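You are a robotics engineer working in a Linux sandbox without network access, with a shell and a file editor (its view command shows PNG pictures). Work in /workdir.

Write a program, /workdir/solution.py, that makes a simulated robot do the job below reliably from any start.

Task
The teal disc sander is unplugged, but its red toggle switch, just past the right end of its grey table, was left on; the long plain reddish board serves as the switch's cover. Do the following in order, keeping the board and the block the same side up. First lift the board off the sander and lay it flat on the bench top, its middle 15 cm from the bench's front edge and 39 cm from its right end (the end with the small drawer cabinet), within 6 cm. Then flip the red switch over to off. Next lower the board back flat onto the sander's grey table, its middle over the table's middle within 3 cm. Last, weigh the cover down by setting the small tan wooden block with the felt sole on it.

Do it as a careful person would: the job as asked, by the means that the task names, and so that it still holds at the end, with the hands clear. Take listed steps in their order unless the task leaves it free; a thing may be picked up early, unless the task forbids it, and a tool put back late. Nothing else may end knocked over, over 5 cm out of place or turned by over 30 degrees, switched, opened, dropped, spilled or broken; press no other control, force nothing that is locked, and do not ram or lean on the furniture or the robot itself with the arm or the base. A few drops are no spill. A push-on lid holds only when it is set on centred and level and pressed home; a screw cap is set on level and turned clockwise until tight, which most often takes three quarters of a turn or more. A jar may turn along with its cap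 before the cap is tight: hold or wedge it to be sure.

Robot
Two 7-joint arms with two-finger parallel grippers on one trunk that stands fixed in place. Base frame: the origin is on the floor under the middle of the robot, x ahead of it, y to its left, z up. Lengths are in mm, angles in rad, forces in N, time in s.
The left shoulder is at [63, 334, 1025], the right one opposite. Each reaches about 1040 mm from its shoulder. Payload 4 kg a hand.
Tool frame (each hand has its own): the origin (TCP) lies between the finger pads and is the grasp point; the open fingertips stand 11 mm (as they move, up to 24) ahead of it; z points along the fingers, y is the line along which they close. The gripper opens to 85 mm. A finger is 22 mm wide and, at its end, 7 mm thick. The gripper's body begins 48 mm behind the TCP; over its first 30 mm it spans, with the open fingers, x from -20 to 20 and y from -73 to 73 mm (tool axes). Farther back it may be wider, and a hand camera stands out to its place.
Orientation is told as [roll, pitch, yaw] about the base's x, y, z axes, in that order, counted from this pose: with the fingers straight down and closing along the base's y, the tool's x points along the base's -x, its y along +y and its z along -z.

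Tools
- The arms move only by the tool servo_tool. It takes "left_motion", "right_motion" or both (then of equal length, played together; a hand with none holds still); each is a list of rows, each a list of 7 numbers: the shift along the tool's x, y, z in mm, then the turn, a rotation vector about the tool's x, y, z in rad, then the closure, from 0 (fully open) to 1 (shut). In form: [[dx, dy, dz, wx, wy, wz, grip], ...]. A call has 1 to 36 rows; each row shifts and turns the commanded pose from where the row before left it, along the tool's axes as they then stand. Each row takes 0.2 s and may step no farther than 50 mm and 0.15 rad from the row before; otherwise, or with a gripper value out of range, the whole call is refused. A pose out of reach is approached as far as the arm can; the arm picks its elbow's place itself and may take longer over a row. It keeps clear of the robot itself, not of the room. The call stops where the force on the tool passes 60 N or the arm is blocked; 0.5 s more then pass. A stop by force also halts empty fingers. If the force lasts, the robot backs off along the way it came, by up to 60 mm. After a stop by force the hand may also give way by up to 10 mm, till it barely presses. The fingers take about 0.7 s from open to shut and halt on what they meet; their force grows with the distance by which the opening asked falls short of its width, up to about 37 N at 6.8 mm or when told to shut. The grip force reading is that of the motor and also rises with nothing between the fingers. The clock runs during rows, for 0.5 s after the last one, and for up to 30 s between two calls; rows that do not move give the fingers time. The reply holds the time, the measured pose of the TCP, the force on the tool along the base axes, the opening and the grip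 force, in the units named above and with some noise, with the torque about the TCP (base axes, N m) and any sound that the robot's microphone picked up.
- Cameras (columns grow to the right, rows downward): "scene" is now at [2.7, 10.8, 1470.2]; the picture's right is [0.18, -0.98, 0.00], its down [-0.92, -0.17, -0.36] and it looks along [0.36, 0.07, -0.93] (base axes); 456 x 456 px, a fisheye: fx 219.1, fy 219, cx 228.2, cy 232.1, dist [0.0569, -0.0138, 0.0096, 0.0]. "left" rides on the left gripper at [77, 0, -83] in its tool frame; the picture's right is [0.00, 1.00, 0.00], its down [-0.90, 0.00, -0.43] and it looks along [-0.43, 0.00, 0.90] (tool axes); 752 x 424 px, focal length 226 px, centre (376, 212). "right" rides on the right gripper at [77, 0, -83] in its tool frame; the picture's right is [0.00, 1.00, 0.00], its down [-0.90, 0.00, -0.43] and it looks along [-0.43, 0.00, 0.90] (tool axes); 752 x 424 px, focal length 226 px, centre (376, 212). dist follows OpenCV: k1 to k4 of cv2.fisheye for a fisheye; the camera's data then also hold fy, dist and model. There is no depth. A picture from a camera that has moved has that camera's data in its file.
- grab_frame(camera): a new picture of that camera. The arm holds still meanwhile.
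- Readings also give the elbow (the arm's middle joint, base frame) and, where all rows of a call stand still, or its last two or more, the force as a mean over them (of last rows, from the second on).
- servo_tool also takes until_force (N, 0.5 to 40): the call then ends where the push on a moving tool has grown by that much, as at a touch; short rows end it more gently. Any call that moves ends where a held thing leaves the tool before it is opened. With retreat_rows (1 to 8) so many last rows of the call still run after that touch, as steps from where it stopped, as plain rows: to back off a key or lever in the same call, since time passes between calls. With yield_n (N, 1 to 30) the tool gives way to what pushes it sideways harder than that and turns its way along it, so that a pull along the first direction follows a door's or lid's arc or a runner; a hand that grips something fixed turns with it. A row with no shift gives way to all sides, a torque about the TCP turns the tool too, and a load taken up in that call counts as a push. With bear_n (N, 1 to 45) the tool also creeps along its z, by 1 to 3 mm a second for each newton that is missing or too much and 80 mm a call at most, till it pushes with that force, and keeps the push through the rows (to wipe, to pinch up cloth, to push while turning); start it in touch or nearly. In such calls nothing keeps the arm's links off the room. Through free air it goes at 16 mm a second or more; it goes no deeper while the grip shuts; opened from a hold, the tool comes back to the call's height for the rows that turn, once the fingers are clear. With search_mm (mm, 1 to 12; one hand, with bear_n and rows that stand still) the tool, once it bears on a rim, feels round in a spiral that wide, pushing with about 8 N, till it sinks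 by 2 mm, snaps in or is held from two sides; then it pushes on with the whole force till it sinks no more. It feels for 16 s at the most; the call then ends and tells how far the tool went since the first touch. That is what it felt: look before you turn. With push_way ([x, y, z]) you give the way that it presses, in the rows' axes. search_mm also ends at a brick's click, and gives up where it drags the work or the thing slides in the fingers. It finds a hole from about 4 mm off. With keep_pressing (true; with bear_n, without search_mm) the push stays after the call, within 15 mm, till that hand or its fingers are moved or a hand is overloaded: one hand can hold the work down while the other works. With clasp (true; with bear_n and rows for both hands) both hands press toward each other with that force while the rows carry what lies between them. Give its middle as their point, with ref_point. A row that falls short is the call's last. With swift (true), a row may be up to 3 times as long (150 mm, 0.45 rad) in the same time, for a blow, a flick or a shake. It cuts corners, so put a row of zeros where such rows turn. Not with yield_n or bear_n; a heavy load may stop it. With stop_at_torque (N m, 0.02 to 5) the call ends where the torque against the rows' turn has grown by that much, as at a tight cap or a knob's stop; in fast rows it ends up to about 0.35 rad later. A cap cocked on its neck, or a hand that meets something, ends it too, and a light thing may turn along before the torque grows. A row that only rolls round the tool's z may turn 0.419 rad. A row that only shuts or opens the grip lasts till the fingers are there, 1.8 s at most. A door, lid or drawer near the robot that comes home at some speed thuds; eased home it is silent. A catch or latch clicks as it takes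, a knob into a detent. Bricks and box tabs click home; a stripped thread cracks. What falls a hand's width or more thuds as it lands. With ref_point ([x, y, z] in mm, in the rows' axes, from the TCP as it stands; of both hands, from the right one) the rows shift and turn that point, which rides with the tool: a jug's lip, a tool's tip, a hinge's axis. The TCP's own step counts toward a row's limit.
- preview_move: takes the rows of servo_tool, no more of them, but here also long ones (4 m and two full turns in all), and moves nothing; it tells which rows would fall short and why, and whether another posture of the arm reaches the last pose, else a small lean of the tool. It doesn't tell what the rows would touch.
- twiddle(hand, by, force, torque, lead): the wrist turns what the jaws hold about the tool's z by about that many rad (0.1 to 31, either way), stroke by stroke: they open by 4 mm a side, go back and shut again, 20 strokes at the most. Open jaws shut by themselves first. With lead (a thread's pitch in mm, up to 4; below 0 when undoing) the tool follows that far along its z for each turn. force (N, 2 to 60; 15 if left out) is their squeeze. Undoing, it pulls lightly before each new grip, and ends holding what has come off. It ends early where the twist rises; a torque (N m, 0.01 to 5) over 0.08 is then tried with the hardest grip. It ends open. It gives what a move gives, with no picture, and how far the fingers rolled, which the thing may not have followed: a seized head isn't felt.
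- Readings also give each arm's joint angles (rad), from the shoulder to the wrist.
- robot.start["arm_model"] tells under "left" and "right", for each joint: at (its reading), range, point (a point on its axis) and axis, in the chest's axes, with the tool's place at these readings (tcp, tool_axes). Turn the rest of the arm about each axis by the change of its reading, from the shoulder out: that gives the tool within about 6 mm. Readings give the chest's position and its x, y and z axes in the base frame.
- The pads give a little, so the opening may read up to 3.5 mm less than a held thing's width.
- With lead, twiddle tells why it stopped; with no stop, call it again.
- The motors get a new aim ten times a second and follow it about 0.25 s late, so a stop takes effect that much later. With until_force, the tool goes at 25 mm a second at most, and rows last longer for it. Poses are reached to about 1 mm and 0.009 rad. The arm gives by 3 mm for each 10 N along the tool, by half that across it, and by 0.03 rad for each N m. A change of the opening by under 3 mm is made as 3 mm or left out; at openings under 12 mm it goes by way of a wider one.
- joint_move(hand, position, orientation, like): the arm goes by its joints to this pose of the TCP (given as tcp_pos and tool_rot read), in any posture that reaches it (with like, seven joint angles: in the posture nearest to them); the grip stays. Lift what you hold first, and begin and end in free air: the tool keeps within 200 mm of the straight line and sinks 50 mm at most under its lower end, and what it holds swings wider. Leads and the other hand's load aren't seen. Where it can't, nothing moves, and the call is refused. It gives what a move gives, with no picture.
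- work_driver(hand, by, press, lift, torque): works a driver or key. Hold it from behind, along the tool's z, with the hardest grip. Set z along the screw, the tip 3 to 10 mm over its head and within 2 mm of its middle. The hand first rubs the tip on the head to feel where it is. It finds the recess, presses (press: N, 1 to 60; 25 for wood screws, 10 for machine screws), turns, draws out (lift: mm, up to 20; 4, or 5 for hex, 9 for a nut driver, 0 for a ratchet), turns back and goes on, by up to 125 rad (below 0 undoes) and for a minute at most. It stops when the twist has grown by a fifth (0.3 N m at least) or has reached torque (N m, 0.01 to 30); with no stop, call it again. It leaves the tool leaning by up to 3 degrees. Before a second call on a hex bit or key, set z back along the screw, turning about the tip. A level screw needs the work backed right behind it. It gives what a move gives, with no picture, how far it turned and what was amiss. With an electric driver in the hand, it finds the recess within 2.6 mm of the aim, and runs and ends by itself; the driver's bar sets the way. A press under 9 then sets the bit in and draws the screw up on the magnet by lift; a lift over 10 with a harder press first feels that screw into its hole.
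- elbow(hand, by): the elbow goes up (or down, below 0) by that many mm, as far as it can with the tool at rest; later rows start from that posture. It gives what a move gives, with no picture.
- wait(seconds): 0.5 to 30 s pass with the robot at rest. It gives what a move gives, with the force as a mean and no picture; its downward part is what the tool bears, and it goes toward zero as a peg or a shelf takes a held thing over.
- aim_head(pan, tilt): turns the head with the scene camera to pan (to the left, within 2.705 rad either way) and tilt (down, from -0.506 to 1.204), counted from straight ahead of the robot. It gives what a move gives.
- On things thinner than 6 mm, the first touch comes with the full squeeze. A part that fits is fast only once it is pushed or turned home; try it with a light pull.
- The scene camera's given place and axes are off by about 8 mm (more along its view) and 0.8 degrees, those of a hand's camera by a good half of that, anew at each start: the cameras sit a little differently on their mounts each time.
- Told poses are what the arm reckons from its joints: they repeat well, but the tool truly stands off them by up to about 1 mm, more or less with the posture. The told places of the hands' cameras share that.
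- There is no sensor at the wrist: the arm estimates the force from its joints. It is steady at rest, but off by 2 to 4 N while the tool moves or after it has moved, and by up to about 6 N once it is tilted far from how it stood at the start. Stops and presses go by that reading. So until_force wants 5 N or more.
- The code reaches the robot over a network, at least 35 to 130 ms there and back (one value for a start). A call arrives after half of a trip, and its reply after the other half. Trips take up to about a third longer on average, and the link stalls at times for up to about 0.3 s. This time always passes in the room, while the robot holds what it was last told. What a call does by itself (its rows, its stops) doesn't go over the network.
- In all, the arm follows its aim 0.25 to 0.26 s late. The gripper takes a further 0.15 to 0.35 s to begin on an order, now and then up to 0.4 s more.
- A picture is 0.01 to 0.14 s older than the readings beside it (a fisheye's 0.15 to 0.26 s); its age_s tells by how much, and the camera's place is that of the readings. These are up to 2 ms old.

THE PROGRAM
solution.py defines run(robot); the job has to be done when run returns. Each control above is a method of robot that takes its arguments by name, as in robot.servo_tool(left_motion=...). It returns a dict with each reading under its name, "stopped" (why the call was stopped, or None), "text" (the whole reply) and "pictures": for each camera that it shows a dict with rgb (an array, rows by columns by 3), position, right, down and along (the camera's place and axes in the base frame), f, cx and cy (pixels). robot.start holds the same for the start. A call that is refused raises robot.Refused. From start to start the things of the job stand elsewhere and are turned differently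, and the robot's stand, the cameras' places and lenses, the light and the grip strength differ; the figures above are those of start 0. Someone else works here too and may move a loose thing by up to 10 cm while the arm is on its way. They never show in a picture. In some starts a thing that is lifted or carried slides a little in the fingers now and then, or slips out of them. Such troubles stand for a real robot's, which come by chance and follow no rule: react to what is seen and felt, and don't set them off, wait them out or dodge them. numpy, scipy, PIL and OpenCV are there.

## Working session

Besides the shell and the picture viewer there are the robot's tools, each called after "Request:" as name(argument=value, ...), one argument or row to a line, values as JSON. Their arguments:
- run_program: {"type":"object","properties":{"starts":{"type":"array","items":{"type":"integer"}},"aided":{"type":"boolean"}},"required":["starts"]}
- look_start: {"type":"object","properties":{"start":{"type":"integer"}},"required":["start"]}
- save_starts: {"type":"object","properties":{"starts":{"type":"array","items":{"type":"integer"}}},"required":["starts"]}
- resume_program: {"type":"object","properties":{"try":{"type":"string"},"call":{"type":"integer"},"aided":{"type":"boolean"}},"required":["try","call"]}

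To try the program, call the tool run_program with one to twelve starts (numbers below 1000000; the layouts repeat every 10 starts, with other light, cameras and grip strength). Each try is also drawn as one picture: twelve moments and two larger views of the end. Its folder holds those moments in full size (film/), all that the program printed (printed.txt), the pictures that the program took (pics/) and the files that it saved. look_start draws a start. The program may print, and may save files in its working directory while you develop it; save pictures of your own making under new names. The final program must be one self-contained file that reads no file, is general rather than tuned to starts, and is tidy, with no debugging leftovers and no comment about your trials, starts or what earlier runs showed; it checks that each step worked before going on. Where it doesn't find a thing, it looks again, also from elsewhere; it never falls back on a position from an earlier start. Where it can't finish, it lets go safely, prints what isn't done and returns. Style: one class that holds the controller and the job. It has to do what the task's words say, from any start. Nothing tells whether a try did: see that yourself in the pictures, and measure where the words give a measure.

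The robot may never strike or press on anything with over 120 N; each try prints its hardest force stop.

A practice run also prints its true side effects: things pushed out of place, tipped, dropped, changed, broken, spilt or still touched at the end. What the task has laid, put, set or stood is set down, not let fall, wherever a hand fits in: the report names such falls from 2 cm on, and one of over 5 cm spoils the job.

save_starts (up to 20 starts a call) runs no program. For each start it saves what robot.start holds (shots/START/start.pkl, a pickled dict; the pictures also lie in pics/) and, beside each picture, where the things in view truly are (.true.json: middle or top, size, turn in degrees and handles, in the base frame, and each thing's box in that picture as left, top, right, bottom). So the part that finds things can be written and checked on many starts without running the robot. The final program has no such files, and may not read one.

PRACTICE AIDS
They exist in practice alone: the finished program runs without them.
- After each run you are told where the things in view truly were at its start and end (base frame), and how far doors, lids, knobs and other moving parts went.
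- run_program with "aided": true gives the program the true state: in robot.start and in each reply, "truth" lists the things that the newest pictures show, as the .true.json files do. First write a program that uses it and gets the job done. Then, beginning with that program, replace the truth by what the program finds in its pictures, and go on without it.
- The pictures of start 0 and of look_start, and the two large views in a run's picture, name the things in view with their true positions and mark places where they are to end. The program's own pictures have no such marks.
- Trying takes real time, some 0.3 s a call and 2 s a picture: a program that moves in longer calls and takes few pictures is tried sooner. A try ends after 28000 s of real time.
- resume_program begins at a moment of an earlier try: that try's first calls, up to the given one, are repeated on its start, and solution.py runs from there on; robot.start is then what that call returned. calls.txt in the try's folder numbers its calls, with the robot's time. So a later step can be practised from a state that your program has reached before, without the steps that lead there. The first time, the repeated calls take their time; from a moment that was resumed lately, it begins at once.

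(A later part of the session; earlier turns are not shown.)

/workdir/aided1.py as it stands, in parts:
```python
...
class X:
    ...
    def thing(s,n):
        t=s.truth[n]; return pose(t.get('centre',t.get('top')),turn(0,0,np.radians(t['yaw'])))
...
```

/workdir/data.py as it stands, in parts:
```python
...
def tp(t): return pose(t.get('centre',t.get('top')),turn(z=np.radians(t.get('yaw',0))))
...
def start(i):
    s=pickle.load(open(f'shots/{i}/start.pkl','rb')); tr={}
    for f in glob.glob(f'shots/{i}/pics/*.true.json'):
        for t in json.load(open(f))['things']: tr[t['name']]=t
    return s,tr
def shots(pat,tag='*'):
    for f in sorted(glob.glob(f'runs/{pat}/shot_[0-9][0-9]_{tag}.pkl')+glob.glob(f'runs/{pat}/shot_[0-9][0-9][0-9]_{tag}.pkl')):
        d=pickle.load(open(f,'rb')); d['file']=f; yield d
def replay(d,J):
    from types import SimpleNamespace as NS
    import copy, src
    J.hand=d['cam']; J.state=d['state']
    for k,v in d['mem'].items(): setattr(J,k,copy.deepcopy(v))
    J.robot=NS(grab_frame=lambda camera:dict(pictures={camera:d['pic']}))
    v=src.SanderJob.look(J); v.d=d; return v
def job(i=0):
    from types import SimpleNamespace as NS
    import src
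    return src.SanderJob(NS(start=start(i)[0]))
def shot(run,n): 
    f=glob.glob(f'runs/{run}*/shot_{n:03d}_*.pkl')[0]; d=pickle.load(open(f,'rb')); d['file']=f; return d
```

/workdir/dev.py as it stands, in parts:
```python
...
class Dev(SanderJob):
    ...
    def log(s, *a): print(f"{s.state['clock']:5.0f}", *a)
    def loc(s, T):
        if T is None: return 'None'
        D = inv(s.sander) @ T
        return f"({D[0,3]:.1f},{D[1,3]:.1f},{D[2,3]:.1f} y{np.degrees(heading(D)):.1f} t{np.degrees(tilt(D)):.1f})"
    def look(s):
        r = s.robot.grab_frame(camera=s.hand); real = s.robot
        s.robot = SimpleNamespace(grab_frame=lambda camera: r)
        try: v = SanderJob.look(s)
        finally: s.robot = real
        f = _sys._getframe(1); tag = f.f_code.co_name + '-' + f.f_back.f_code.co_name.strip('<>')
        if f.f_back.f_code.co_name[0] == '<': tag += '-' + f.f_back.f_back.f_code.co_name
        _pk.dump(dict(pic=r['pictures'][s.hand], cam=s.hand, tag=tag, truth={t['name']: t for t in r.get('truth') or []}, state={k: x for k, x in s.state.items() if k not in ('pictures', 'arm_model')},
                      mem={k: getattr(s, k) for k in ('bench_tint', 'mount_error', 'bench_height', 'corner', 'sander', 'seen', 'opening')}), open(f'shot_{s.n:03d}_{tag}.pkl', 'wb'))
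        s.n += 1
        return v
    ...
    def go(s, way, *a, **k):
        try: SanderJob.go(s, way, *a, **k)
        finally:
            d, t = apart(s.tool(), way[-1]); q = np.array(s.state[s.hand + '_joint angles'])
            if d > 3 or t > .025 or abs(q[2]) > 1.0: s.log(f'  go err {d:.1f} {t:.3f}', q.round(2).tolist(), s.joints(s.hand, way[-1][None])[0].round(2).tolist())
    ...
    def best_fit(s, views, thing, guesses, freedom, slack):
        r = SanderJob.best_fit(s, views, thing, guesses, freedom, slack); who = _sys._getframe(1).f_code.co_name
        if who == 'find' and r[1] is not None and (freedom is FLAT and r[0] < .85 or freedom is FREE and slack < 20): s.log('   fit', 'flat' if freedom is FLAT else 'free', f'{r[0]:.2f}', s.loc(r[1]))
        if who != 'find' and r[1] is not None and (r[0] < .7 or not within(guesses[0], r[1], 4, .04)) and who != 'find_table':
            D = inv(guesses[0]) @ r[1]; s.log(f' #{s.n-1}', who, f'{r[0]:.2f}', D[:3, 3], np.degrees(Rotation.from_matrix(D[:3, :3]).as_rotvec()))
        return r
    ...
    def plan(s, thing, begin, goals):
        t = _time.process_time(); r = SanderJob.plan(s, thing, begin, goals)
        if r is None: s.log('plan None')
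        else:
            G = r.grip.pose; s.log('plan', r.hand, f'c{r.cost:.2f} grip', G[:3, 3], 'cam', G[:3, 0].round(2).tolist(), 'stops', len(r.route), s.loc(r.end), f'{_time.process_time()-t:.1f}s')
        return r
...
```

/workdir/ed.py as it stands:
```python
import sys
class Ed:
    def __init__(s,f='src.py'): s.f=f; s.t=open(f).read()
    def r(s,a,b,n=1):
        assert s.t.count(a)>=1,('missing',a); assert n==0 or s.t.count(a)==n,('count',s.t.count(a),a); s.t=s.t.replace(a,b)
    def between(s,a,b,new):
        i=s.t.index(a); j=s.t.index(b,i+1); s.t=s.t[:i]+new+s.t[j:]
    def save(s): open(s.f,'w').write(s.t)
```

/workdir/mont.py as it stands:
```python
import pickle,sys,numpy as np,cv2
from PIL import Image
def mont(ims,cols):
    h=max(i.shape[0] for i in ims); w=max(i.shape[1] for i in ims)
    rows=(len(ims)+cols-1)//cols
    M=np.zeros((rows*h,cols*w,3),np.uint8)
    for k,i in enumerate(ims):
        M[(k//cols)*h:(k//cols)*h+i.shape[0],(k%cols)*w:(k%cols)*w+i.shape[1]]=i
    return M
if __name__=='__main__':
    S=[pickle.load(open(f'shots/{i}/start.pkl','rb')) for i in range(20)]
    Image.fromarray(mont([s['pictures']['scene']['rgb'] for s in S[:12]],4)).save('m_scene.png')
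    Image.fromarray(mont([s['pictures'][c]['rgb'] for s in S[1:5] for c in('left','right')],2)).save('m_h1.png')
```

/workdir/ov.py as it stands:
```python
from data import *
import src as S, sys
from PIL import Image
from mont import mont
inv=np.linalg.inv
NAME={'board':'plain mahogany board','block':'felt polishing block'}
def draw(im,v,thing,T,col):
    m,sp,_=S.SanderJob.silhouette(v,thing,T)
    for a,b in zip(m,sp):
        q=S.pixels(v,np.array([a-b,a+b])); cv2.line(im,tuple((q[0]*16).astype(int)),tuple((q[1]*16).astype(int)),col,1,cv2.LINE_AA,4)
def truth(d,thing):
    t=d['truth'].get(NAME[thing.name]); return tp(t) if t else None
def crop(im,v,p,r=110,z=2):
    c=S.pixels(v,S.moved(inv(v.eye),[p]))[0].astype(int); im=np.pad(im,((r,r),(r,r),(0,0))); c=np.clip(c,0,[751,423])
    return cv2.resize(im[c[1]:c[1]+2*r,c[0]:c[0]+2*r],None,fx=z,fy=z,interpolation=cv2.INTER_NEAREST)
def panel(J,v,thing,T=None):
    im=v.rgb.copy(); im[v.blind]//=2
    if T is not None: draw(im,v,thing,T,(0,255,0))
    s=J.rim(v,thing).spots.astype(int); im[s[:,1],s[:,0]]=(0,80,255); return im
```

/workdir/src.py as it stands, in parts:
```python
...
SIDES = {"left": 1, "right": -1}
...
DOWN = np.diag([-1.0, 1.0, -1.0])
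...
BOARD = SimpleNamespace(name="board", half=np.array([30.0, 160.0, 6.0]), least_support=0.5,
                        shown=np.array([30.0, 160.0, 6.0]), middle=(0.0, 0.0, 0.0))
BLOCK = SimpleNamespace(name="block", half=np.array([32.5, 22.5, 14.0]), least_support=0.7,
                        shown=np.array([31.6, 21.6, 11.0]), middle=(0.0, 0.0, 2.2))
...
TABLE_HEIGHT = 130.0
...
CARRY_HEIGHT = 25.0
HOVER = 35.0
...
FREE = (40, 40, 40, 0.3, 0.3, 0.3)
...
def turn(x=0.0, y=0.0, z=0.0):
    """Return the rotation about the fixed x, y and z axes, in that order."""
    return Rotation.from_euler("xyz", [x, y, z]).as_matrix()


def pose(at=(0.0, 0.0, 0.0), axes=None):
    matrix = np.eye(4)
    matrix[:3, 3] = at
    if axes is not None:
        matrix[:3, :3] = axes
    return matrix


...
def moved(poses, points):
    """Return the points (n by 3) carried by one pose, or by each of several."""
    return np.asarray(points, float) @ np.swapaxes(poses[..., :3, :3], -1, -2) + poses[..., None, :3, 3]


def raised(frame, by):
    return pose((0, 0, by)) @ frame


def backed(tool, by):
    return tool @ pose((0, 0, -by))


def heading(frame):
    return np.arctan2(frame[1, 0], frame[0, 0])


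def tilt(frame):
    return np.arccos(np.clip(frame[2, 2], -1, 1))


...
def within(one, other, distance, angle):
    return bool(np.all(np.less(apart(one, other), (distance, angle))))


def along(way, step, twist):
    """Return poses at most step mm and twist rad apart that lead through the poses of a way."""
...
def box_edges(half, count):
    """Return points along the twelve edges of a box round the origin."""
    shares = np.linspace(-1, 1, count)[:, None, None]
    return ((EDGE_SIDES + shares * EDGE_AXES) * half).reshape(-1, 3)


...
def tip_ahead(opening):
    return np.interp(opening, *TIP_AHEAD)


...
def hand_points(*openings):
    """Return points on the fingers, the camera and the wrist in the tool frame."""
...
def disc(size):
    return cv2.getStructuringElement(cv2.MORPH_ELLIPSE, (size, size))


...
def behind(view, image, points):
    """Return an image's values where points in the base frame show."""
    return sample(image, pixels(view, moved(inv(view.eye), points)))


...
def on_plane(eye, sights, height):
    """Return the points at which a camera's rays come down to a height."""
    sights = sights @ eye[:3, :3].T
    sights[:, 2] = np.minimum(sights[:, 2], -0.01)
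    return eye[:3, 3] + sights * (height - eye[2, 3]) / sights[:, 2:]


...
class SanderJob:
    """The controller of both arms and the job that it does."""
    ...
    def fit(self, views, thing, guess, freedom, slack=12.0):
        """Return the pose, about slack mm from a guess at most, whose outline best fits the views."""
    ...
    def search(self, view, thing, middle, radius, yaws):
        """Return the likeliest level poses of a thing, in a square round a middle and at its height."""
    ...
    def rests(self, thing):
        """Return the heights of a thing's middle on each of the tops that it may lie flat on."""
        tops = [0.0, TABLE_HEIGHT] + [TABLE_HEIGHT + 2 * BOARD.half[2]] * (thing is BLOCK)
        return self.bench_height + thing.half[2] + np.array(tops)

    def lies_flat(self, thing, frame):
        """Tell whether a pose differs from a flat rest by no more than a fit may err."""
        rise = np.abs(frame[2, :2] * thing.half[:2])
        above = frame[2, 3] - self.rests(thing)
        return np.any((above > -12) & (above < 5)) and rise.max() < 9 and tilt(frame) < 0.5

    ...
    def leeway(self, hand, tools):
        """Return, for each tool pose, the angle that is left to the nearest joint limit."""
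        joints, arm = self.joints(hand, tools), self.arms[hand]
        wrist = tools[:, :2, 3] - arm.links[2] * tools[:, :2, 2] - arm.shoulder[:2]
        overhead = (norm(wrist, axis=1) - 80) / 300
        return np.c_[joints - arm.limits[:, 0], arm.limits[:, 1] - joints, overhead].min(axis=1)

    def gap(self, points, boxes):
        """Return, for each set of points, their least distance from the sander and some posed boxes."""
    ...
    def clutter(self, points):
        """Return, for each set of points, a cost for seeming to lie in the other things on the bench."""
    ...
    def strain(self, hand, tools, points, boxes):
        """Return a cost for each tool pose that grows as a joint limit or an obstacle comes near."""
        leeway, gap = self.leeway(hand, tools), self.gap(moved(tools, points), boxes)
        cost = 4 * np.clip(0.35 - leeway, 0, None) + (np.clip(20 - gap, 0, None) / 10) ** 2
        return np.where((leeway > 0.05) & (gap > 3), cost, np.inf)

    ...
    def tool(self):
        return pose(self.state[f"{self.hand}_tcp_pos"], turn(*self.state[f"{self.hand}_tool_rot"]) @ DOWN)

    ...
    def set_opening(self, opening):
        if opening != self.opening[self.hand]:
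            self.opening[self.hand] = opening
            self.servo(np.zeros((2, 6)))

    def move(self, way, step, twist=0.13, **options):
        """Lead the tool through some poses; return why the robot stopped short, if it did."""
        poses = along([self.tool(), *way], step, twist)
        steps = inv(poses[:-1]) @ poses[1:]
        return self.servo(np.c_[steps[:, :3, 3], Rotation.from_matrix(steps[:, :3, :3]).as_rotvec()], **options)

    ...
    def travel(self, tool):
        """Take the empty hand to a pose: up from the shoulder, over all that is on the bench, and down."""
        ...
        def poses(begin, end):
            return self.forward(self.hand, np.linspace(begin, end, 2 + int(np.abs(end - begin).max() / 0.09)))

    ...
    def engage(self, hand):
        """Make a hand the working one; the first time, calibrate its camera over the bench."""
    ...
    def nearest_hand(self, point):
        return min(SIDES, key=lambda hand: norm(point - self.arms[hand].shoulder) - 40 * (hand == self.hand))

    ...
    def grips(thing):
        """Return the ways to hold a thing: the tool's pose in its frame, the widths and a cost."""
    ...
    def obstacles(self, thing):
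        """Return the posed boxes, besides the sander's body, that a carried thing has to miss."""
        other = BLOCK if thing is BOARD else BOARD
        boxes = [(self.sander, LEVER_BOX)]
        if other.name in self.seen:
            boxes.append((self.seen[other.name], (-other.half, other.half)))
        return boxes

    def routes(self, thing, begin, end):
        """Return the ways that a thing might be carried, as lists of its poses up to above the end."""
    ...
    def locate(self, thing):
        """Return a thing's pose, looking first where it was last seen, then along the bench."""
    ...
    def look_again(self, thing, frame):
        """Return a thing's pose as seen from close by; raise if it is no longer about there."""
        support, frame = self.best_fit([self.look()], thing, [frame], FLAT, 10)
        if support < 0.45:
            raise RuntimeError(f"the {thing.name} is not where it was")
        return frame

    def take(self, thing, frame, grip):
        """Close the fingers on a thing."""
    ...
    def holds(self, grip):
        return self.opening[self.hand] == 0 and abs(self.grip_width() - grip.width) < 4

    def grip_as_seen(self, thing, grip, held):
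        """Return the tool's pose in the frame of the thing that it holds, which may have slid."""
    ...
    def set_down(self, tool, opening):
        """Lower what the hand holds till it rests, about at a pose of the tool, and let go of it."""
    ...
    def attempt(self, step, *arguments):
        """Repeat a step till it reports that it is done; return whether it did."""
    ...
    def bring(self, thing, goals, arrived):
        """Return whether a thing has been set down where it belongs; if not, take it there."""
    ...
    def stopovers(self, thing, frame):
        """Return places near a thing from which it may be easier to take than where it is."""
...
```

View /workdir/v.png

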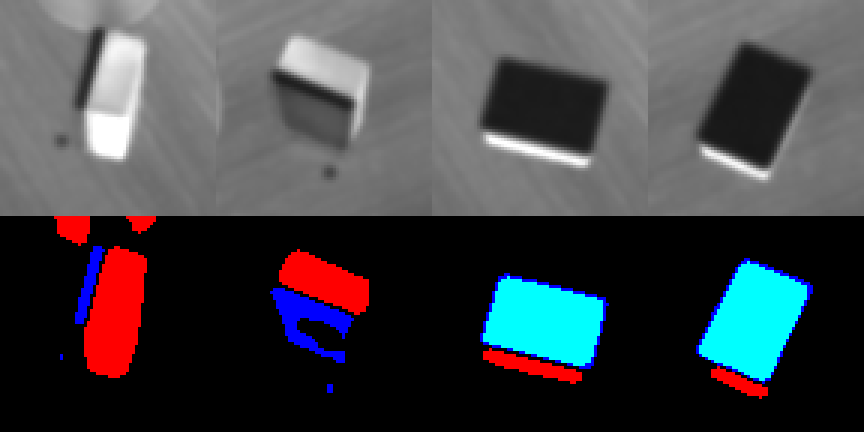

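```bash
cd /workdir; cat > e4.py <<'E'
from ed import Ed
e=Ed()
e.r('''TABLE = SimpleNamespace(''','''TIPPED_BLOCK = SimpleNamespace(name="block and sole", half=BLOCK.half, least_support=0.75,
                               shown=BLOCK.half - 0.5, middle=(0.0, 0.0, 0.0))
TABLE = SimpleNamespace(''')
e.r('''# How far a fit may shift and turn a thing, along and about its own axes.
FLAT = (40, 40, 0, 0, 0, 0.3)
FREE''','''# How far a fit may shift and turn a thing that lies askew, along and about its own axes.
FREE''')
e.r('''def apart(one, other):''','''def tipped(frame):
    return tilt(frame) > 0.8


def sliding(frame):
    """Return how far a fit may shift and turn a thing that stays on the face that it rests on."""
    up = np.arange(3) == np.abs(frame[2, :3]).argmax()
    return np.r_[40 * ~up, 0.3 * up]


def apart(one, other):''')
e.between('''            else:
                bare = ''','''            speck = disc(''','''            else:
                bare = ((np.hypot(red, yellow) < 0.06) & (light > -1.1)).astype(np.float32)
                bench = cv2.blur(bare * (red + yellow), (91, 91)) / (cv2.blur(bare, (91, 91)) + 0.02)
                warmth = red + yellow - bench
                mask = ((warmth > 0.07) & (red > 0) & (red < 0.25) & (light > -2.6)
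                        & (yellow > np.maximum(0.3 * red, 1.5 * red - 0.15)) & (yellow < 0.13 + 2 * red))
                if name == TIPPED_BLOCK.name:
                    felt = (warmth < -0.06) & (red > -0.2) & (yellow > -0.3) & (light > -1.5)
                    mask = cv2.morphologyEx((mask | felt).astype(np.uint8), cv2.MORPH_CLOSE, disc(5))
''')
e.r('''    def best_fit(self, views, thing, guesses, freedom, slack):
        """Return the support and the pose of the best of the fits from some guesses."""
        fits = [self.fit(views, thing, guess, freedom, slack) for guess in guesses]
''','''    def best_fit(self, views, thing, guesses, slack, freedom=None):
        """Return the support and the pose of the best of the fits from some guesses."""
        fits = [self.fit(views, thing, guess, slack, freedom or sliding(guess)) for guess in guesses]
''')
e.r('def fit(self, views, thing, guess, freedom, slack=12.0):','def fit(self, views, thing, guess, slack, freedom):')
e.r('''    def search(self, view, thing, middle, radius, yaws):
        """Return the likeliest level poses of a thing, in a square round a middle and at its height."""
        cell = 5.0 if thing is BOARD else 3.0
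''','''    def search(self, view, thing, middle, radius, yaws, stance=np.eye(3)):
        """Return the likeliest level poses of a thing, in a square round a middle and at its height."""
        cell = 5.0 if thing is BOARD else 3.0
        shown = np.abs(stance @ thing.shown)
''')
e.r('points + (0, 0, thing.half[2] / 2))','points + (0, 0, shown[2] / 2))')
e.r('norm(thing.shown[:2])','norm(shown[:2])')
e.r('''            beyond = np.maximum(np.abs(x * cos + y * sin) - thing.shown[0],
                                np.abs(y * cos - x * sin) - thing.shown[1])
''','''            beyond = np.maximum(np.abs(x * cos + y * sin) - shown[0], np.abs(y * cos - x * sin) - shown[1])
''')
e.r('turn(z=yaws[which[peak]])) for peak','turn(z=yaws[which[peak]]) @ stance) for peak')
e.r('guesses, (30, 30, 0, 0, 0, 0.01), 15)','guesses, 15, (30, 30, 0, 0, 0, 0.01))')
e.between('''    def find(self, views, thing, near, radius):''','''    # ------------------------------------------------------ reach''','''    def find_tipped_block(self, views, near, radius, yaws):
        """Return the support and the pose of a block that lies on its side or its back on the bench."""
        guesses = []
        for view, stance in itertools.product(views, (turn(x=np.pi / 2), turn(y=np.pi / 2), turn(x=np.pi))):
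            middle = (*near[:2], self.bench_height + np.abs(stance[2] @ BLOCK.half))
            guesses += self.search(view, TIPPED_BLOCK, middle, radius, yaws, stance)
        support, frame = self.best_fit(views, TIPPED_BLOCK, guesses, 8)
        if support < TIPPED_BLOCK.least_support:
            return 0.0, None
        wood_on_top = 0.0
        for view in views:
            facing = moved(inv(frame), [view.eye[:3, 3]])[0, 2]
            face = box_edges(BLOCK.half * (0.6, 0.6, 0), 3) + (0, 0, np.sign(facing) * BLOCK.half[2])
            wood_on_top += facing * behind(view, view.red + view.yellow, moved(frame, face)).mean()
        if wood_on_top < 0:
            frame = frame @ pose(axes=turn(x=np.pi))
        return (support, frame) if tipped(frame) else (0.0, None)

    def find(self, views, thing, near, radius):
        """Return the pose of the board or the block, flat or not, that the views bear out, or None."""
        yaws = np.arange(0, np.pi, np.pi / (36 if thing is BOARD else 12))

        def guesses(heights):
            return [guess for height in heights for view in views
                    for guess in self.search(view, thing, (*near[:2], height), radius, yaws)]

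        flat_support, flat = self.best_fit(views, thing, guesses(self.rests(thing)), 8)
        if flat_support > 0.85:
            return flat
        if thing is BLOCK:
            support, frame = self.find_tipped_block(views, near, radius, yaws)
            if support > flat_support + 0.1:
                return frame
            if flat_support > 0.5 and norm(flat[:3, 3] - near) < 12:
                return flat
        leans = (-0.5, -0.2, 0.2, 0.5) if thing is BOARD else (0.0,)
        askew = [guess @ pose(axes=turn(x=lean))
                 for guess in guesses(self.bench_height + np.array([45, 90])) for lean in leans]
        _, frame = self.best_fit(views, thing, askew, 30, FREE)
        support, frame = self.best_fit(views, thing, [fit for fit in (flat, frame) if fit is not None], 12, FREE)
        if support > max(flat_support + 0.1, thing.least_support) and not self.lies_flat(thing, frame):
            return frame
        return flat if flat_support > thing.least_support else None

''')
e.between('''        clear = raised(begin, 10)''','''        low = max(begin''','''        clear = raised(begin, 10)
        sides = moved(inv(self.sander), [begin[:3, 3], end[:3, 3]])[:, 1]
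        if abs(sides[0]) < 200:
            clear[:3, 3] -= 6 * self.sander[:3, 0]
        level = clear if tipped(begin) else pose(clear[:3, 3], turn(z=heading(begin)))
        corner = moved(self.sander, [(-50, 190 * np.sign(sides.sum()), 0)])[0]
        half_turned = Rotation.from_matrix([level[:3, :3], end[:3, :3]]).mean().as_matrix()
        detours = [[], [pose(end[:3, 3], level[:3, :3])], [pose(level[:3, 3], end[:3, :3])]]
        detours += [[pose(corner, axes)] for axes in (level[:3, :3], half_turned, end[:3, :3])]
''')
e.r('''        support, frame = self.best_fit([self.look()], thing, [frame], FLAT, 10)
''','''        support, frame = self.best_fit([self.look()], TIPPED_BLOCK if tipped(frame) else thing, [frame], 10)
''')
e.between('''    def grip_as_seen(self''','''    def set_down(self''','''    def hold_as_seen(self, held):
        """Return the tool's pose in the frame of the held board, which may have slid or sagged."""
        expected, corners = self.tool() @ inv(held), box_edges(BOARD.half, 2)
        support, frame = self.best_fit([self.look()], BOARD, [expected], 10, (15, 15, 8, 0.15, 0, 0))
        slide = norm(moved(frame, corners) - moved(expected, corners), axis=1).max()
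        return inv(frame) @ self.tool() if support > BOARD.least_support and slide > 10 else held

    def carry(self, thing, plan, trail):
        """Take a held thing along a route, noting the trail; return the tool's pose for setting it down."""
        held = plan.grip.pose
        self.go([plan.route[0] @ held], 6)
        for last, stop in zip(plan.route, plan.route[1:]):
            if within(last, stop, 2, 0.02):
                continue
            trail.append(self.tool())
            self.seen[thing.name] = stop
            if norm(last[2, :3] - stop[2, :3]) > 1:
                self.travel(stop @ held)
            else:
                self.go([stop @ held], 25, 0.08)
            if not self.holds(plan.grip):
                raise RuntimeError(f"the {thing.name} has slipped")
            if thing is BOARD:
                held = self.hold_as_seen(held)
        if thing is BLOCK and plan.end[2, 3] > self.sander[2, 3]:
            self.look_again(BOARD, self.seen[BOARD.name])
        return plan.end @ held

''')
e.r('''        for _ in range(3):
            before = self.tool()[2, 3]''','''        self.go([raised(tool, 15)], 8, 0.05)
        for _ in range(3):
            before = self.tool()[2, 3]''')
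e.between('''        grip, held, passed = plan.grip''','''        finally:
            self.set_opening(grip.opening)''','''        grip, trail = plan.grip, []
        try:
            self.take(thing, frame, grip)
            trail.append(self.tool())
            self.set_down(self.carry(thing, plan, trail), grip.opening)
            self.seen[thing.name] = plan.end
            self.set_down_gently.add(thing.name)
        except RuntimeError:
            self.failed_grips.append((self.hand, frame @ grip.pose))
            if trail and self.holds(grip):
                self.seen[thing.name] = frame
                self.move([*trail[:0:-1], raised(trail[0], 10)], 25, 0.08)
                self.move([raised(trail[0], -15)], 3, until_force=7)
            raise
''')
e.between('''    def stopovers(self''','''    # ------------------------------------------------------------------ the job''','''    def stopovers(self, thing, frame):
        """Return (cost, pose) goals from which a thing may be easier to take, or nearer to upright."""
        stances = [np.eye(3)]
        if tipped(frame):
            stances += [turn(x=np.pi), *(turn(**{axis: side * np.pi / 2}) for axis in "xy" for side in (-1, 1))]
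        side = np.sign(moved(inv(self.sander), [frame[:3, 3]])[0, 1])
        goals = [self.sander @ pose((x, side * y, np.abs(stance[2] @ thing.half) - TABLE_HEIGHT), turn(z=yaw) @ stance)
                 for x, y, yaw, stance in itertools.product((-60, 30, 120), (200, 270, 340),
                                                            np.arange(12) * np.pi / 6, stances)]
        if thing is BOARD:
            goals += [self.sander @ pose((-20, 0, thing.half[2]), turn(z=yaw)) for yaw in (0, np.pi)]
        return [(4 * tilt(goal), goal) for goal in goals if not within(goal, frame, 20, 0.4)]

''')
e.save()
e=Ed('dev.py')
e.between('''    def best_fit(s''','''    def find_knob''','''    def best_fit(s, views, thing, guesses, slack, freedom=None):
        r = SanderJob.best_fit(s, views, thing, guesses, slack, freedom); who = _sys._getframe(1).f_code.co_name
        if who in ('find', 'find_tipped_block'):
            if r[1] is not None and (freedom is None and (r[0] < .85 or thing is TIPPED_BLOCK) or freedom is FREE and slack < 20): s.log('   fit', 'tipped' if thing is TIPPED_BLOCK else 'flat' if freedom is None else 'free', f'{r[0]:.2f}', s.loc(r[1]))
        elif r[1] is not None and (r[0] < .7 or not within(guesses[0], r[1], 4, .04)) and who != 'find_table':
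            D = inv(guesses[0]) @ r[1]; s.log(f' #{s.n-1}', who, thing.name, f'{r[0]:.2f}', D[:3, 3], np.degrees(Rotation.from_matrix(D[:3, :3]).as_rotvec()))
        return r
''')
e.save()
E
python e4.py; cat > t13.py <<'E'
from ov import *
import os,sys,time
from numpy.linalg import norm
J=job(0); n=0
for pat in sys.argv[1:]:
  for run in sorted(glob.glob('runs/'+pat)):
    run=os.path.basename(run); ds=[d for d in shots(run) if d['tag'].startswith('look_at-locate') or d['tag']=='look_at-run']
    for a,b in zip(ds[::2],ds[1::2]):
        if abs(a['mem']['bench_height']-880)>4: continue
        vs=[replay(a,J),replay(b,J)]; t=b['truth'].get(NAME['block']) or a['truth'].get(NAME['block'])
        near=S.on_plane(vs[1].eye,np.array([[0,-.266,1.]]),900)[0]; t0=time.time()
        s,f=J.find_tipped_block(vs,near,400,np.arange(12)*np.pi/12); n+=1
        if f is not None: print(run,b['file'].split('shot_')[1][:3],round(s,2),f[:3,3].round(),f[:3,2].round(1),t and (t['centre'],t['tilt']),round(time.time()-t0,1))
print(n)
E
time python t13.py '009*' '010*' '008*'
```

```text
009_start3 009 0.92 [193. 609. 912.] [ 1. -0.  0.] ([193.0, 606.0, 912.0], 90) 0.5
009_start3 011 1.0 [194. 609. 894.] [ 0. -0. -1.] None 0.5
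010_start32 029 0.77 [ 251. -596.  897.] [ 0. -0. -1.] ([462.0, -184.0, 894.0], 0) 0.5
008_start26 025 0.97 [382. 675. 896.] [ 0. -0. -1.] ([384.0, 675.0, 894.0], 0) 0.5
170
real	1m30.490s
user	1m30.275s
sys	0m0.210s
```

```bash
cd /workdir; cat > t7.py <<'E'
from ov import *
J=job(0); ims=[]
for run,n,p in [('008_start26',24,(382,675,896)),('008_start26',25,(382,675,896)),('010_start32',28,(251,-596,897)),('010_start32',29,(251,-596,897))]:
    d=shot(run,n); v=replay(d,J)
    ims.append(crop(panel(J,v,S.TIPPED_BLOCK),v,p,r=45,z=3))
Image.fromarray(mont(ims,4)).save('v.png')
E
python t7.py
```

```text
(no output)
```

View /workdir/v.png

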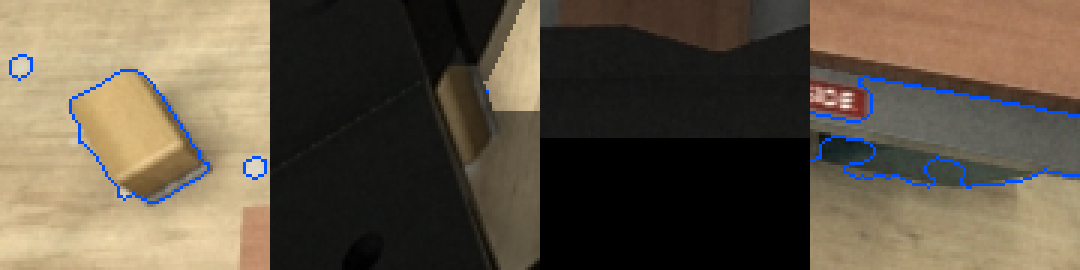

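```bash
cd /workdir; cat > e5.py <<'E'
from ed import Ed
e=Ed()
e.between('''        wood_on_top = 0.0
''','''    def find(self, views''','''        facings, woods = [], []
        for view in views:
            facings.append(moved(inv(frame), [view.eye[:3, 3]])[0, 2])
            face = box_edges(BLOCK.half * (0.5, 0.5, 0), 3) + (0, 0, np.sign(facings[-1]) * BLOCK.half[2])
            wood_or_felt = np.where(self.mask(view, BLOCK.name), 1, -1) * self.mask(view, TIPPED_BLOCK.name)
            woods.append(behind(view, wood_or_felt * ~view.blind, moved(frame, face)).mean())
        wood_on_top = np.dot(facings, woods) / np.abs(facings).sum()
        if wood_on_top < 0:
            frame = frame @ pose(axes=turn(x=np.pi))
        return (support, frame) if tipped(frame) and abs(wood_on_top) > 0.6 else (0.0, None)

''')
e.save()
E
python e5.py; python t13.py '009_start3' '010_start32' '008_start26'; cat t2.py | head -40
```

```text
009_start3 009 0.92 [193. 609. 912.] [ 1. -0.  0.] ([193.0, 606.0, 912.0], 90) 0.5
009_start3 011 1.0 [194. 609. 894.] [ 0. -0. -1.] None 0.5
19
from data import *
import solution as S, time, sys
from types import SimpleNamespace as NS
for i in range(10):
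    s,tr=start(i); J=S.Dev(NS(start=s))
    import glob,json
    if 'sander table' not in tr or 'plain mahogany board' not in tr: print(i,'missing',list(tr)); continue
    J.sander=tp(tr['sander table']); J.corner=J.sander@pose((-160,-650,-130)); J.hand=J.nearest_hand(J.sander@[0,-120,0,1]@np.eye(4)[:,:3])
    B=tp(tr['plain mahogany board']); print(i,J.hand,round(np.degrees(S.heading(J.sander))),J.loc(B))
    T=np.array([S.aimed(B[:3,3],1300,S.heading(J.sander),.4)]); assert np.abs(J.forward(J.hand,J.joints(J.hand,T))-T).max()<1e-6
    place=J.corner@pose((*S.ASIDE,6)); p=J.plan(S.BOARD,B,[(np.linalg.norm(d)/60,place@pose(d,R=turn(z=y))) for d in ((0,0,0),(-22,-10,0)) for y in np.arange(24)*np.pi/12])
    if p: q=J.plan(S.BOARD,p.end,[(0.,J.sander@pose((-2,0,6),turn(z=y))) for y in (0,np.pi)])
    if 'felt polishing block' in tr:
        J.seen['board']=b=J.sander@pose((-2,0,6)); L=tp(tr['felt polishing block']); J.hand=J.nearest_hand(L[:3,3]); print('   block',J.loc(L))
        J.plan(S.BLOCK,L,[(abs(y)/80,b@pose((0,y,20),turn(z=yaw))) for y in (0,40,-40) for yaw in np.arange(16)*np.pi/8])
```

```bash
cd /workdir; nproc; cat > t14.py <<'E'
from data import *
import src as S, time, sys
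from types import SimpleNamespace as NS
from multiprocessing import Pool
import os
def case(k):
    rng=np.random.default_rng(k); i=k%10
    s,tr=start(i); J=S.SanderJob(NS(start=s))
    if 'sander table' not in tr: tr=start(i+10)[1]
    J.sander=tp(tr['sander table']); J.corner=J.sander@pose((-160,-650,-130))
    J.seen['board']=b=J.sander@pose((-2,0,6)); kind=(k//10)%3
    st=[turn(x=np.pi/2),turn(y=np.pi/2),turn(x=np.pi)][kind]
    F=J.sander@pose((rng.uniform(-110,200),rng.uniform(200,450),abs(st[2]@S.BLOCK.half)-130),turn(z=rng.uniform(0,6.28))@st)
    J.hand=J.nearest_hand(F[:3,3]); L=lambda T:(np.linalg.inv(J.sander)@T)[:2,3].round().astype(int).tolist()
    goals=[(abs(y)/80,b@pose((0,y,20),turn(z=yaw))) for y in (0,40,-40) for yaw in np.arange(16)*np.pi/8]
    out=f'{i} {"ABU"[kind]} {L(F)}:'; t=time.process_time()
    for n in range(6):
        p=J.plan(S.BLOCK,F,goals)
        if p: out+=f' {p.hand[0]}DONE c{p.cost:.1f}'; break
        p=J.plan(S.BLOCK,F,J.stopovers(S.BLOCK,F))
        if not p: out+=' STUCK'; break
        F=p.end; J.hand=p.hand; out+=f' {p.hand[0]}{np.degrees(S.tilt(F)):.0f}{L(F)}c{p.cost-4*S.tilt(F):.1f}'
    return out+f' {time.process_time()-t:.0f}s'
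if __name__=='__main__':
    with Pool(os.cpu_count()) as P: print('\n'.join(P.map(case,range(int(sys.argv[1]),int(sys.argv[2])),1)))
E
time OMP_NUM_THREADS=1 OPENBLAS_NUM_THREADS=1 python t14.py 0 30
```

```text
2
0 A [87, 267]: lDONE c7.1 1s
1 A [49, 438]: rDONE c3.0 0s
2 A [-29, 275]: lDONE c2.8 1s
3 A [-83, 259]: rDONE c4.0 1s
4 A [182, 328]: STUCK 0s
5 A [140, 402]: l0[-60, 340]c2.9 lDONE c0.3 5s
6 A [57, 286]: lDONE c2.5 1s
7 A [84, 424]: lDONE c2.9 0s
8 A [-9, 447]: r90[-60, 340]c0.6 rDONE c3.7 4s
9 A [160, 272]: lDONE c2.3 0s
0 B [186, 252]: l90[120, 270]c0.4 l90[120, 340]c0.0 l90[120, 270]c0.0 l90[120, 340]c0.0 l90[120, 270]c0.0 l90[120, 340]c0.0 12s
1 B [-70, 325]: lDONE c2.4 0s
2 B [-32, 437]: r90[-60, 340]c0.1 rDONE c3.2 3s
3 B [158, 414]: lDONE c2.6 1s
4 B [148, 290]: STUCK 1s
5 B [105, 404]: lDONE c1.7 0s
6 B [66, 308]: lDONE c2.0 0s
7 B [152, 240]: lDONE c2.1 0s
8 B [14, 379]: rDONE c3.7 1s
9 B [20, 431]: lDONE c1.7 0s
0 U [-23, 315]: l90[-60, 270]c1.6 lDONE c2.4 7s
1 U [132, 351]: r90[-60, 270]c1.6 rDONE c2.9 6s
2 U [4, 250]: r90[30, 270]c2.0 rDONE c2.0 7s
3 U [105, 360]: l90[30, 200]c1.8 l90[30, 270]c0.2 l90[30, 340]c0.0 lDONE c2.5 13s
4 U [-8, 301]: l90[-60, 200]c1.6 l90[-60, 270]c0.2 lDONE c2.5 11s
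5 U [-60, 200]: l90[-60, 340]c2.0 lDONE c1.6 12s
6 U [42, 259]: l90[120, 340]c1.8 lDONE c2.2 6s
7 U [106, 278]: l90[-60, 340]c2.2 lDONE c2.7 4s
8 U [154, 421]: r90[-60, 200]c1.6 r90[-60, 270]c0.2 rDONE c2.9 9s
9 U [-94, 327]: l90[120, 340]c2.0 l90[120, 270]c0.2 l90[120, 340]c0.2 l90[120, 270]c0.2 l90[120, 340]c0.2 l90[120, 270]c0.2 18s
real	1m8.912s
user	1m58.659s
sys	0m8.478s
```

```bash
cd /workdir; cat > e6.py <<'E'
from ed import Ed
e=Ed()
e.between('''    def plan(self, thing, begin, goals):''','''    # --------------------------------------------------------- handling''','''    def holding_costs(self, thing, hand, grip, frames):
        """Return the cost of taking a thing, or letting it go, with a hand and a grip at some poses."""
        points, tools = hand_points(grip.width, grip.opening), frames @ grip.pose
        costs = np.where((tools[:, 2, 2] < -0.4) & (self.leeway(hand, tools) > 0), grip.cost / 2, np.inf)
        usable = np.isfinite(costs)
        if usable.any():
            tools = tools[usable]
            strains = [self.strain(hand, backed(tools, by), points, self.obstacles(thing)) for by in (0, HOVER)]
            costs[usable] += np.maximum(*strains) + self.clutter(moved(tools, points)) + 2 * (1 + tools[:, 2, 2])
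        return costs

    def resting_costs(self, thing, frames):
        """Return the cost of setting a thing down at some poses, which grows near other things."""
        body = moved(raised(frames, 2), box_edges(thing.half, 17))
        gaps = self.gap(body, self.obstacles(thing))
        return np.where(gaps > 5, np.clip(20 - gaps, 0, None) / 15 + 0.3 * self.clutter(body), np.inf)

    def plan(self, thing, begin, goals):
        """Return the easiest hand, grip and route that take a thing to one of some (cost, pose) goals."""
        ends = np.array([end for _, end in goals])
        end_costs = self.resting_costs(thing, ends) + [cost + 0.2 * apart(begin, end)[1] for cost, end in goals]
        options = []
        for hand, grip in itertools.product(SIDES, self.grips(thing)):
            first = self.holding_costs(thing, hand, grip, begin[None])[0] + 0.5 * (hand != self.hand)
            first += sum(hand == other and within(begin @ grip.pose, tool, 15, 0.2)
                         for other, tool in self.failed_grips)
            if np.isfinite(first):
                costs = first + self.holding_costs(thing, hand, grip, ends) + end_costs
                options += [(cost, hand, grip, end) for cost, end in zip(costs, ends) if np.isfinite(cost)]

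        best = SimpleNamespace(cost=np.inf)
        body = box_edges(thing.half, 17 if thing is BOARD else 3)
        for cost, hand, grip, end in sorted(options, key=lambda option: option[0])[:150]:
            if cost >= best.cost:
                break
            points = np.concatenate([hand_points(grip.width), moved(inv(grip.pose), body)])
            for route in self.routes(thing, begin, end):
                tools = np.array(route) @ grip.pose
                if not turned_over(begin, end):
                    tools = along(tools, 20, 0.1)
                total = cost + self.strain(hand, tools[2:], points, self.obstacles(thing)).max() + 0.004 * len(tools)
                if total < best.cost:
                    total += 0.3 * self.clutter(moved(tools[::2], points)).max()
                if total < best.cost:
                    best = SimpleNamespace(cost=total, hand=hand, grip=grip, route=route, end=end)
        return best if np.isfinite(best.cost) else None

    def free_places(self, thing, frame):
        """Return poses near a thing in which it might be set down for a while."""
        stances = [np.eye(3)] + tipped(frame) * TIPPED_STANCES
        side = np.sign(moved(inv(self.sander), [frame[:3, 3]])[0, 1])
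        places = [pose((x, side * y, np.abs(stance[2] @ thing.half) - TABLE_HEIGHT), turn(z=yaw) @ stance)
                  for x, y in itertools.product((-60, 30, 120), (210, 320))
                  for yaw in np.arange(12) * np.pi / 6 for stance in stances]
        if thing is BOARD:
            places += [pose((-20, 0, thing.half[2]), turn(z=yaw)) for yaw in (0, np.pi)]
        return [place for place in self.sander @ np.array(places) if not within(place, frame, 20, 0.4)]

    def stopovers(self, thing, frame, goals):
        """Return (cost, pose) places for a fresh grip, rated by the handling that is left from there."""
        places = self.free_places(thing, frame)
        frames = np.array(places + [end for _, end in goals])
        resting = self.resting_costs(thing, frames)
        holding = np.array([self.holding_costs(thing, hand, grip, frames)
                            for hand, grip in itertools.product(SIDES, self.grips(thing))])
        left = np.array([np.inf] * len(places) + [cost for cost, _ in goals])
        for _ in range(2):
            onward = (holding + resting + left).min(axis=1, keepdims=True)
            left = np.minimum(left, 2 + (holding + onward).min(axis=0))
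        return list(zip(left, places))

''')
e.between('''    def stopovers(self, thing, frame):
        """Return (cost, pose) goals from''','''    # ------------------------------------------------------------------ the job''','')
e.r('''def sliding(frame):''','''def turned_over(one, other):
    """Tell whether two poses of a thing have different sides up."""
    return norm(one[2, :3] - other[2, :3]) > 1


def sliding(frame):''')
e.r('if norm(last[2, :3] - stop[2, :3]) > 1:','if turned_over(last, stop):')
e.r('''EDGE_SIDES = ''','''TIPPED_STANCES = list(Rotation.from_euler("xy", [(90, 0), (0, 90), (180, 0), (-90, 0), (0, -90)], True).as_matrix())
EDGE_SIDES = ''')
e.r('''itertools.product(views, (turn(x=np.pi / 2), turn(y=np.pi / 2), turn(x=np.pi)))''','''itertools.product(views, TIPPED_STANCES[:3])''')
e.r('''            thing, frame, goals = BLOCK, self.seen[BLOCK.name], []
        plan = goals and self.plan(thing, frame, goals) or self.plan(thing, frame, self.stopovers(thing, frame))
''','''            thing, frame = BLOCK, self.seen[BLOCK.name]
            goals = [(0.0, place) for place in self.free_places(thing, frame)]
        plan = self.plan(thing, frame, goals) or self.plan(thing, frame, self.stopovers(thing, frame, goals))
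''')
e.r('''        clear = raised(begin, 10)
''','''        clear = raised(begin, 10)
        if turned_over(begin, end):
            return [[clear, raised(begin, CARRY_HEIGHT), raised(end, CARRY_HEIGHT)]]
''')
e.r('''        level = clear if tipped(begin) else pose(clear[:3, 3], turn(z=heading(begin)))
''','''        level = clear if tipped(begin) else pose(clear[:3, 3], turn(z=heading(begin)))
''')
e.save()
E
python e6.py; sed -i 's/J.stopovers(S.BLOCK,F))/J.stopovers(S.BLOCK,F,goals))/; s/c{p.cost-4\*S.tilt(F):.1f}/c{p.cost:.1f}/' t14.py; time OMP_NUM_THREADS=1 OPENBLAS_NUM_THREADS=1 python t14.py 0 30
```

```text
multiprocessing.pool.RemoteTraceback: 
"""
Traceback (most recent call last):
  File "/workdir/t14.py", line 20, in case
    p=J.plan(S.BLOCK,F,J.stopovers(S.BLOCK,F,goals))
                       ~~~~~~~~~~~^^^^^^^^^^^^^^^^^
  File "/workdir/src.py", line 905, in stopovers
    places = self.free_places(thing, frame)
  File "/workdir/src.py", line 894, in free_places
    stances = [np.eye(3)] + tipped(frame) * TIPPED_STANCES
                            ~~~~~~~~~~~~~~^~~~~~~~~~~~~~~~
TypeError: can't multiply sequence by non-int of type 'numpy.bool'
"""

The above exception was the direct cause of the following exception:

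Traceback (most recent call last):
  File "/workdir/t14.py", line 25, in <module>
    with Pool(os.cpu_count()) as P: print('\n'.join(P.map(case,range(int(sys.argv[1]),int(sys.argv[2])),1)))
                                                    ~~~~~^^^^^^^^^^^^^^^^^^^^^^^^^^^^^^^^^^^^^^^^^^^^^^^^^
TypeError: can't multiply sequence by non-int of type 'numpy.bool'

real	0m3.585s
user	0m6.351s
sys	0m0.162s
```

```bash
cd /workdir; cat > e7.py <<'E'
from ed import Ed
e=Ed()
e.r('stances = [np.eye(3)] + tipped(frame) * TIPPED_STANCES','stances = [np.eye(3), *TIPPED_STANCES] if tipped(frame) else [np.eye(3)]')
e.r('list(Rotation.from_euler("xy", [(90, 0), (0, 90), (180, 0), (-90, 0), (0, -90)], True).as_matrix())','Rotation.from_euler("xy", [(90, 0), (0, 90), (180, 0), (-90, 0), (0, -90)], True).as_matrix()')
e.r('import itertools\n','import contextlib\nimport itertools\n')
e.between('''    def carry(self, thing''','''    def attempt(self''','''    def lead(self, tool):
        """Take what the hand holds to a pose; if it has to be turned over, do that high above the bench."""
        if turned_over(self.tool(), tool):
            self.travel(tool)
        elif not within(self.tool(), tool, 2, 0.02):
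            self.go([tool], 25, 0.08)

    def lower(self, height):
        """Lower what the hand holds till it rests, with the tool near a height; return whether it does."""
        goal = raised(self.tool(), height - 30 - self.tool()[2, 3])
        for _ in range(3):
            before = self.tool()[2, 3]
            stopped = self.move([goal], 3, until_force=7) or ""
            after = self.tool()[2, 3]
            if "force" not in stopped or after < height + 3 or before - after < 2:
                break
        return "force" in stopped

    def carry(self, thing, plan, trail):
        """Take a held thing along a route, noting the tool's trail, and lower it till it rests."""
        held = plan.grip.pose
        self.go([plan.route[0] @ held], 6)
        for stop in plan.route[1:]:
            trail.append(self.tool())
            self.seen[thing.name] = stop
            self.lead(stop @ held)
            if not self.holds(plan.grip):
                raise RuntimeError(f"the {thing.name} has slipped")
            if thing is BOARD and self.tool()[2, 3] > 0 and not within(self.tool(), trail[-1], 2, 0.02):
                held = self.hold_as_seen(held)
        if thing is BLOCK and plan.end[2, 3] > self.sander[2, 3]:
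            self.look_again(BOARD, self.seen[BOARD.name])
        tool = plan.end @ held
        self.go([raised(tool, 15)], 8, 0.05)
        if not self.lower(tool[2, 3]):
            raise RuntimeError(f"nothing took the {thing.name}'s weight over")

    def transfer(self, thing, frame, plan):
        """Pick a thing up, carry it along a route and set it down; on trouble, put it back."""
        self.engage(plan.hand)
        trail = []
        try:
            self.take(thing, frame, plan.grip)
            trail.append(self.tool())
            self.carry(thing, plan, trail)
            self.seen[thing.name] = plan.end
            self.set_down_gently.add(thing.name)
        except RuntimeError:
            self.failed_grips.append((self.hand, frame @ plan.grip.pose))
            if trail and self.holds(plan.grip):
                self.seen[thing.name] = frame
                with contextlib.suppress(RuntimeError):
                    for tool in [*trail[:0:-1], raised(trail[0], 10)]:
                        self.lead(tool)
                self.lower(trail[0][2, 3])
            raise
        finally:
            self.set_opening(plan.grip.opening)
            self.move([backed(self.tool(), HOVER)], 20)

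''')
e.r(' and self.tool()[2, 3] > 0 and not within',' and not within')
e.save()
e=Ed('dev.py'); e.r("!= 'set_down'","!= 'lower'"); e.save()
E
python e7.py; time OMP_NUM_THREADS=1 OPENBLAS_NUM_THREADS=1 python t14.py 0 30
```

```text
0 A [87, 267]: l90[30, 320]c4.3 lDONE c2.2 4s
1 A [49, 438]: rDONE c2.7 0s
2 A [-29, 275]: lDONE c2.7 0s
3 A [-83, 259]: rDONE c2.8 0s
4 A [182, 328]: STUCK 3s
5 A [140, 402]: lDONE c2.9 0s
6 A [57, 286]: lDONE c2.1 0s
7 A [84, 424]: lDONE c2.8 0s
8 A [-9, 447]: r90[-60, 320]c4.5 rDONE c2.1 4s
9 A [160, 272]: lDONE c2.1 0s
0 B [186, 252]: l90[-60, 320]c3.7 lDONE c1.6 4s
1 B [-70, 325]: lDONE c2.3 0s
2 B [-32, 437]: r90[-60, 320]c3.4 rDONE c1.9 4s
3 B [158, 414]: l90[30, 320]c3.2 lDONE c1.5 4s
4 B [148, 290]: STUCK 3s
5 B [105, 404]: lDONE c1.6 0s
6 B [66, 308]: lDONE c1.9 0s
7 B [152, 240]: lDONE c1.9 0s
8 B [14, 379]: rDONE c2.9 0s
9 B [20, 431]: lDONE c1.6 0s
0 U [-23, 315]: l90[-60, 320]c4.8 lDONE c1.7 4s
1 U [132, 351]: r90[-60, 320]c4.8 rDONE c1.5 4s
2 U [4, 250]: r90[-60, 320]c5.5 rDONE c1.5 4s
3 U [105, 360]: l90[120, 320]c4.9 lDONE c1.6 4s
4 U [-8, 301]: l90[-60, 320]c4.8 lDONE c1.7 4s
5 U [-60, 200]: l90[-60, 320]c4.8 lDONE c1.6 4s
6 U [42, 259]: l90[120, 320]c4.9 lDONE c1.6 4s
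7 U [106, 278]: l90[-60, 320]c5.8 lDONE c2.1 3s
8 U [154, 421]: r90[-60, 320]c4.8 rDONE c1.5 4s
9 U [-94, 327]: l90[-60, 320]c5.6 lDONE c1.7 4s
real	0m34.145s
user	1m4.695s
sys	0m2.644s
```

```bash
cd /workdir; cat > e8.py <<'E'
from ed import Ed
e=Ed()
e.between('''            for quarter, lean in itertools''','''        return [SimpleNamespace(pose=backed''','''            across = [(turn(), 1, 0.0), (turn(z=np.pi / 2), 0, 0.5), (turn(x=np.pi / 2), 2, 0.8)]
            for (axes, axis, cost), lean, roll in itertools.product(across, np.arange(24) * np.pi / 12, (0, np.pi)):
                ways.append((backed(pose(axes=axes @ turn(0, lean, roll) @ DOWN), -6), axis, cost))
''')
e.r('''        return [SimpleNamespace(pose=backed(tip, tip_ahead(2 * thing.half[axis])), axis=axis, cost=cost,
''','''        return [SimpleNamespace(pose=backed(tip, tip_ahead(2 * thing.half[axis])), cost=cost,
''')
e.save()
E
python e8.py; python -c "
from data import *
J=job(4); print(J.arms['left'])"; time OMP_NUM_THREADS=1 OPENBLAS_NUM_THREADS=1 python t14.py 0 60 | awk '{n=gsub(/c[0-9]/,"&"); if(n>2 || /STUCK/ || NR<=10)print}'
```

```text
namespace(shoulder=array([  59.9,  329.9, 1024.8]), links=array([420.75623584, 314.43981936, 309.50006462]), limits=array([[-3.05433,  3.05433],
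       [-2.19911,  2.19911],
       [-3.05433,  3.05433],
       [ 0.2    ,  2.53073],
       [-3.05433,  3.05433],
       [ 0.2    ,  2.04204],
       [-3.05433,  3.05433]]))
0 A [87, 267]: l90[30, 320]c4.3 lDONE c2.2 6s
1 A [49, 438]: rDONE c2.7 0s
2 A [-29, 275]: lDONE c2.7 0s
3 A [-83, 259]: rDONE c2.8 0s
4 A [182, 328]: l90[-60, 320]c4.9 lDONE c2.2 5s
5 A [140, 402]: lDONE c2.9 0s
6 A [57, 286]: lDONE c2.1 0s
7 A [84, 424]: lDONE c2.8 0s
8 A [-9, 447]: r90[-60, 320]c4.5 rDONE c2.1 6s
9 A [160, 272]: lDONE c2.1 0s
real	1m36.087s
user	3m3.651s
sys	0m6.321s
```

```bash
cd /workdir; cat > exp_tip.py <<'E'

# ---- experiment: tip the block over, then recover
def run(robot):
    import io, contextlib
    buf = io.StringIO()
    try:
        with contextlib.redirect_stdout(buf):
            s = Dev(robot); s.attempt(s.find_sander); s.attempt(s.survey); s.locate(BOARD)
            rng = np.random.default_rng(int(robot.start['pictures']['left']['rgb'].sum()))
            kind = rng.integers(3); stance = TIPPED_STANCES[kind]
            def goals(R): return [(rng.uniform(0, 2), s.sander @ pose((x, y, abs(R[2] @ BLOCK.half) - 130), turn(z=yaw) @ R)) for yaw in np.arange(12) * np.pi / 6 for x in (-100, 40, 100, 160) for y in (230, 300, 370)]
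            for R in [stance] if kind < 2 else [TIPPED_STANCES[rng.integers(2)], stance]:
                for _ in range(4):
                    try:
                        if s.bring(BLOCK, goals(R) + (goals(turn(z=np.pi) @ R @ turn(z=np.pi))), lambda f: abs(abs(f[2, :3] @ R[2]) - 1) < .05 and abs(tilt(f) - tilt(R)) < .2): break
                    except RuntimeError as e: print('Trying', e)
            print('The block is tipped:', 'ABU'[kind], s.loc(s.seen['block']))
            s.seen['block'] = raised(s.seen['block'], 100); s.set_down_gently.clear(); s.cover_switch = lambda: True
            print('The recovery:', s.attempt(s.weigh_down))
    finally:
        open('log.txt', 'w').write(buf.getvalue())
        print('\n'.join(l[:130] for l in buf.getvalue().split('\n') if l[:3] in ('Try', 'Not', 'The')))
E
cat src.py dev.py exp_tip.py > solution.py
```

```text
(no output)
```

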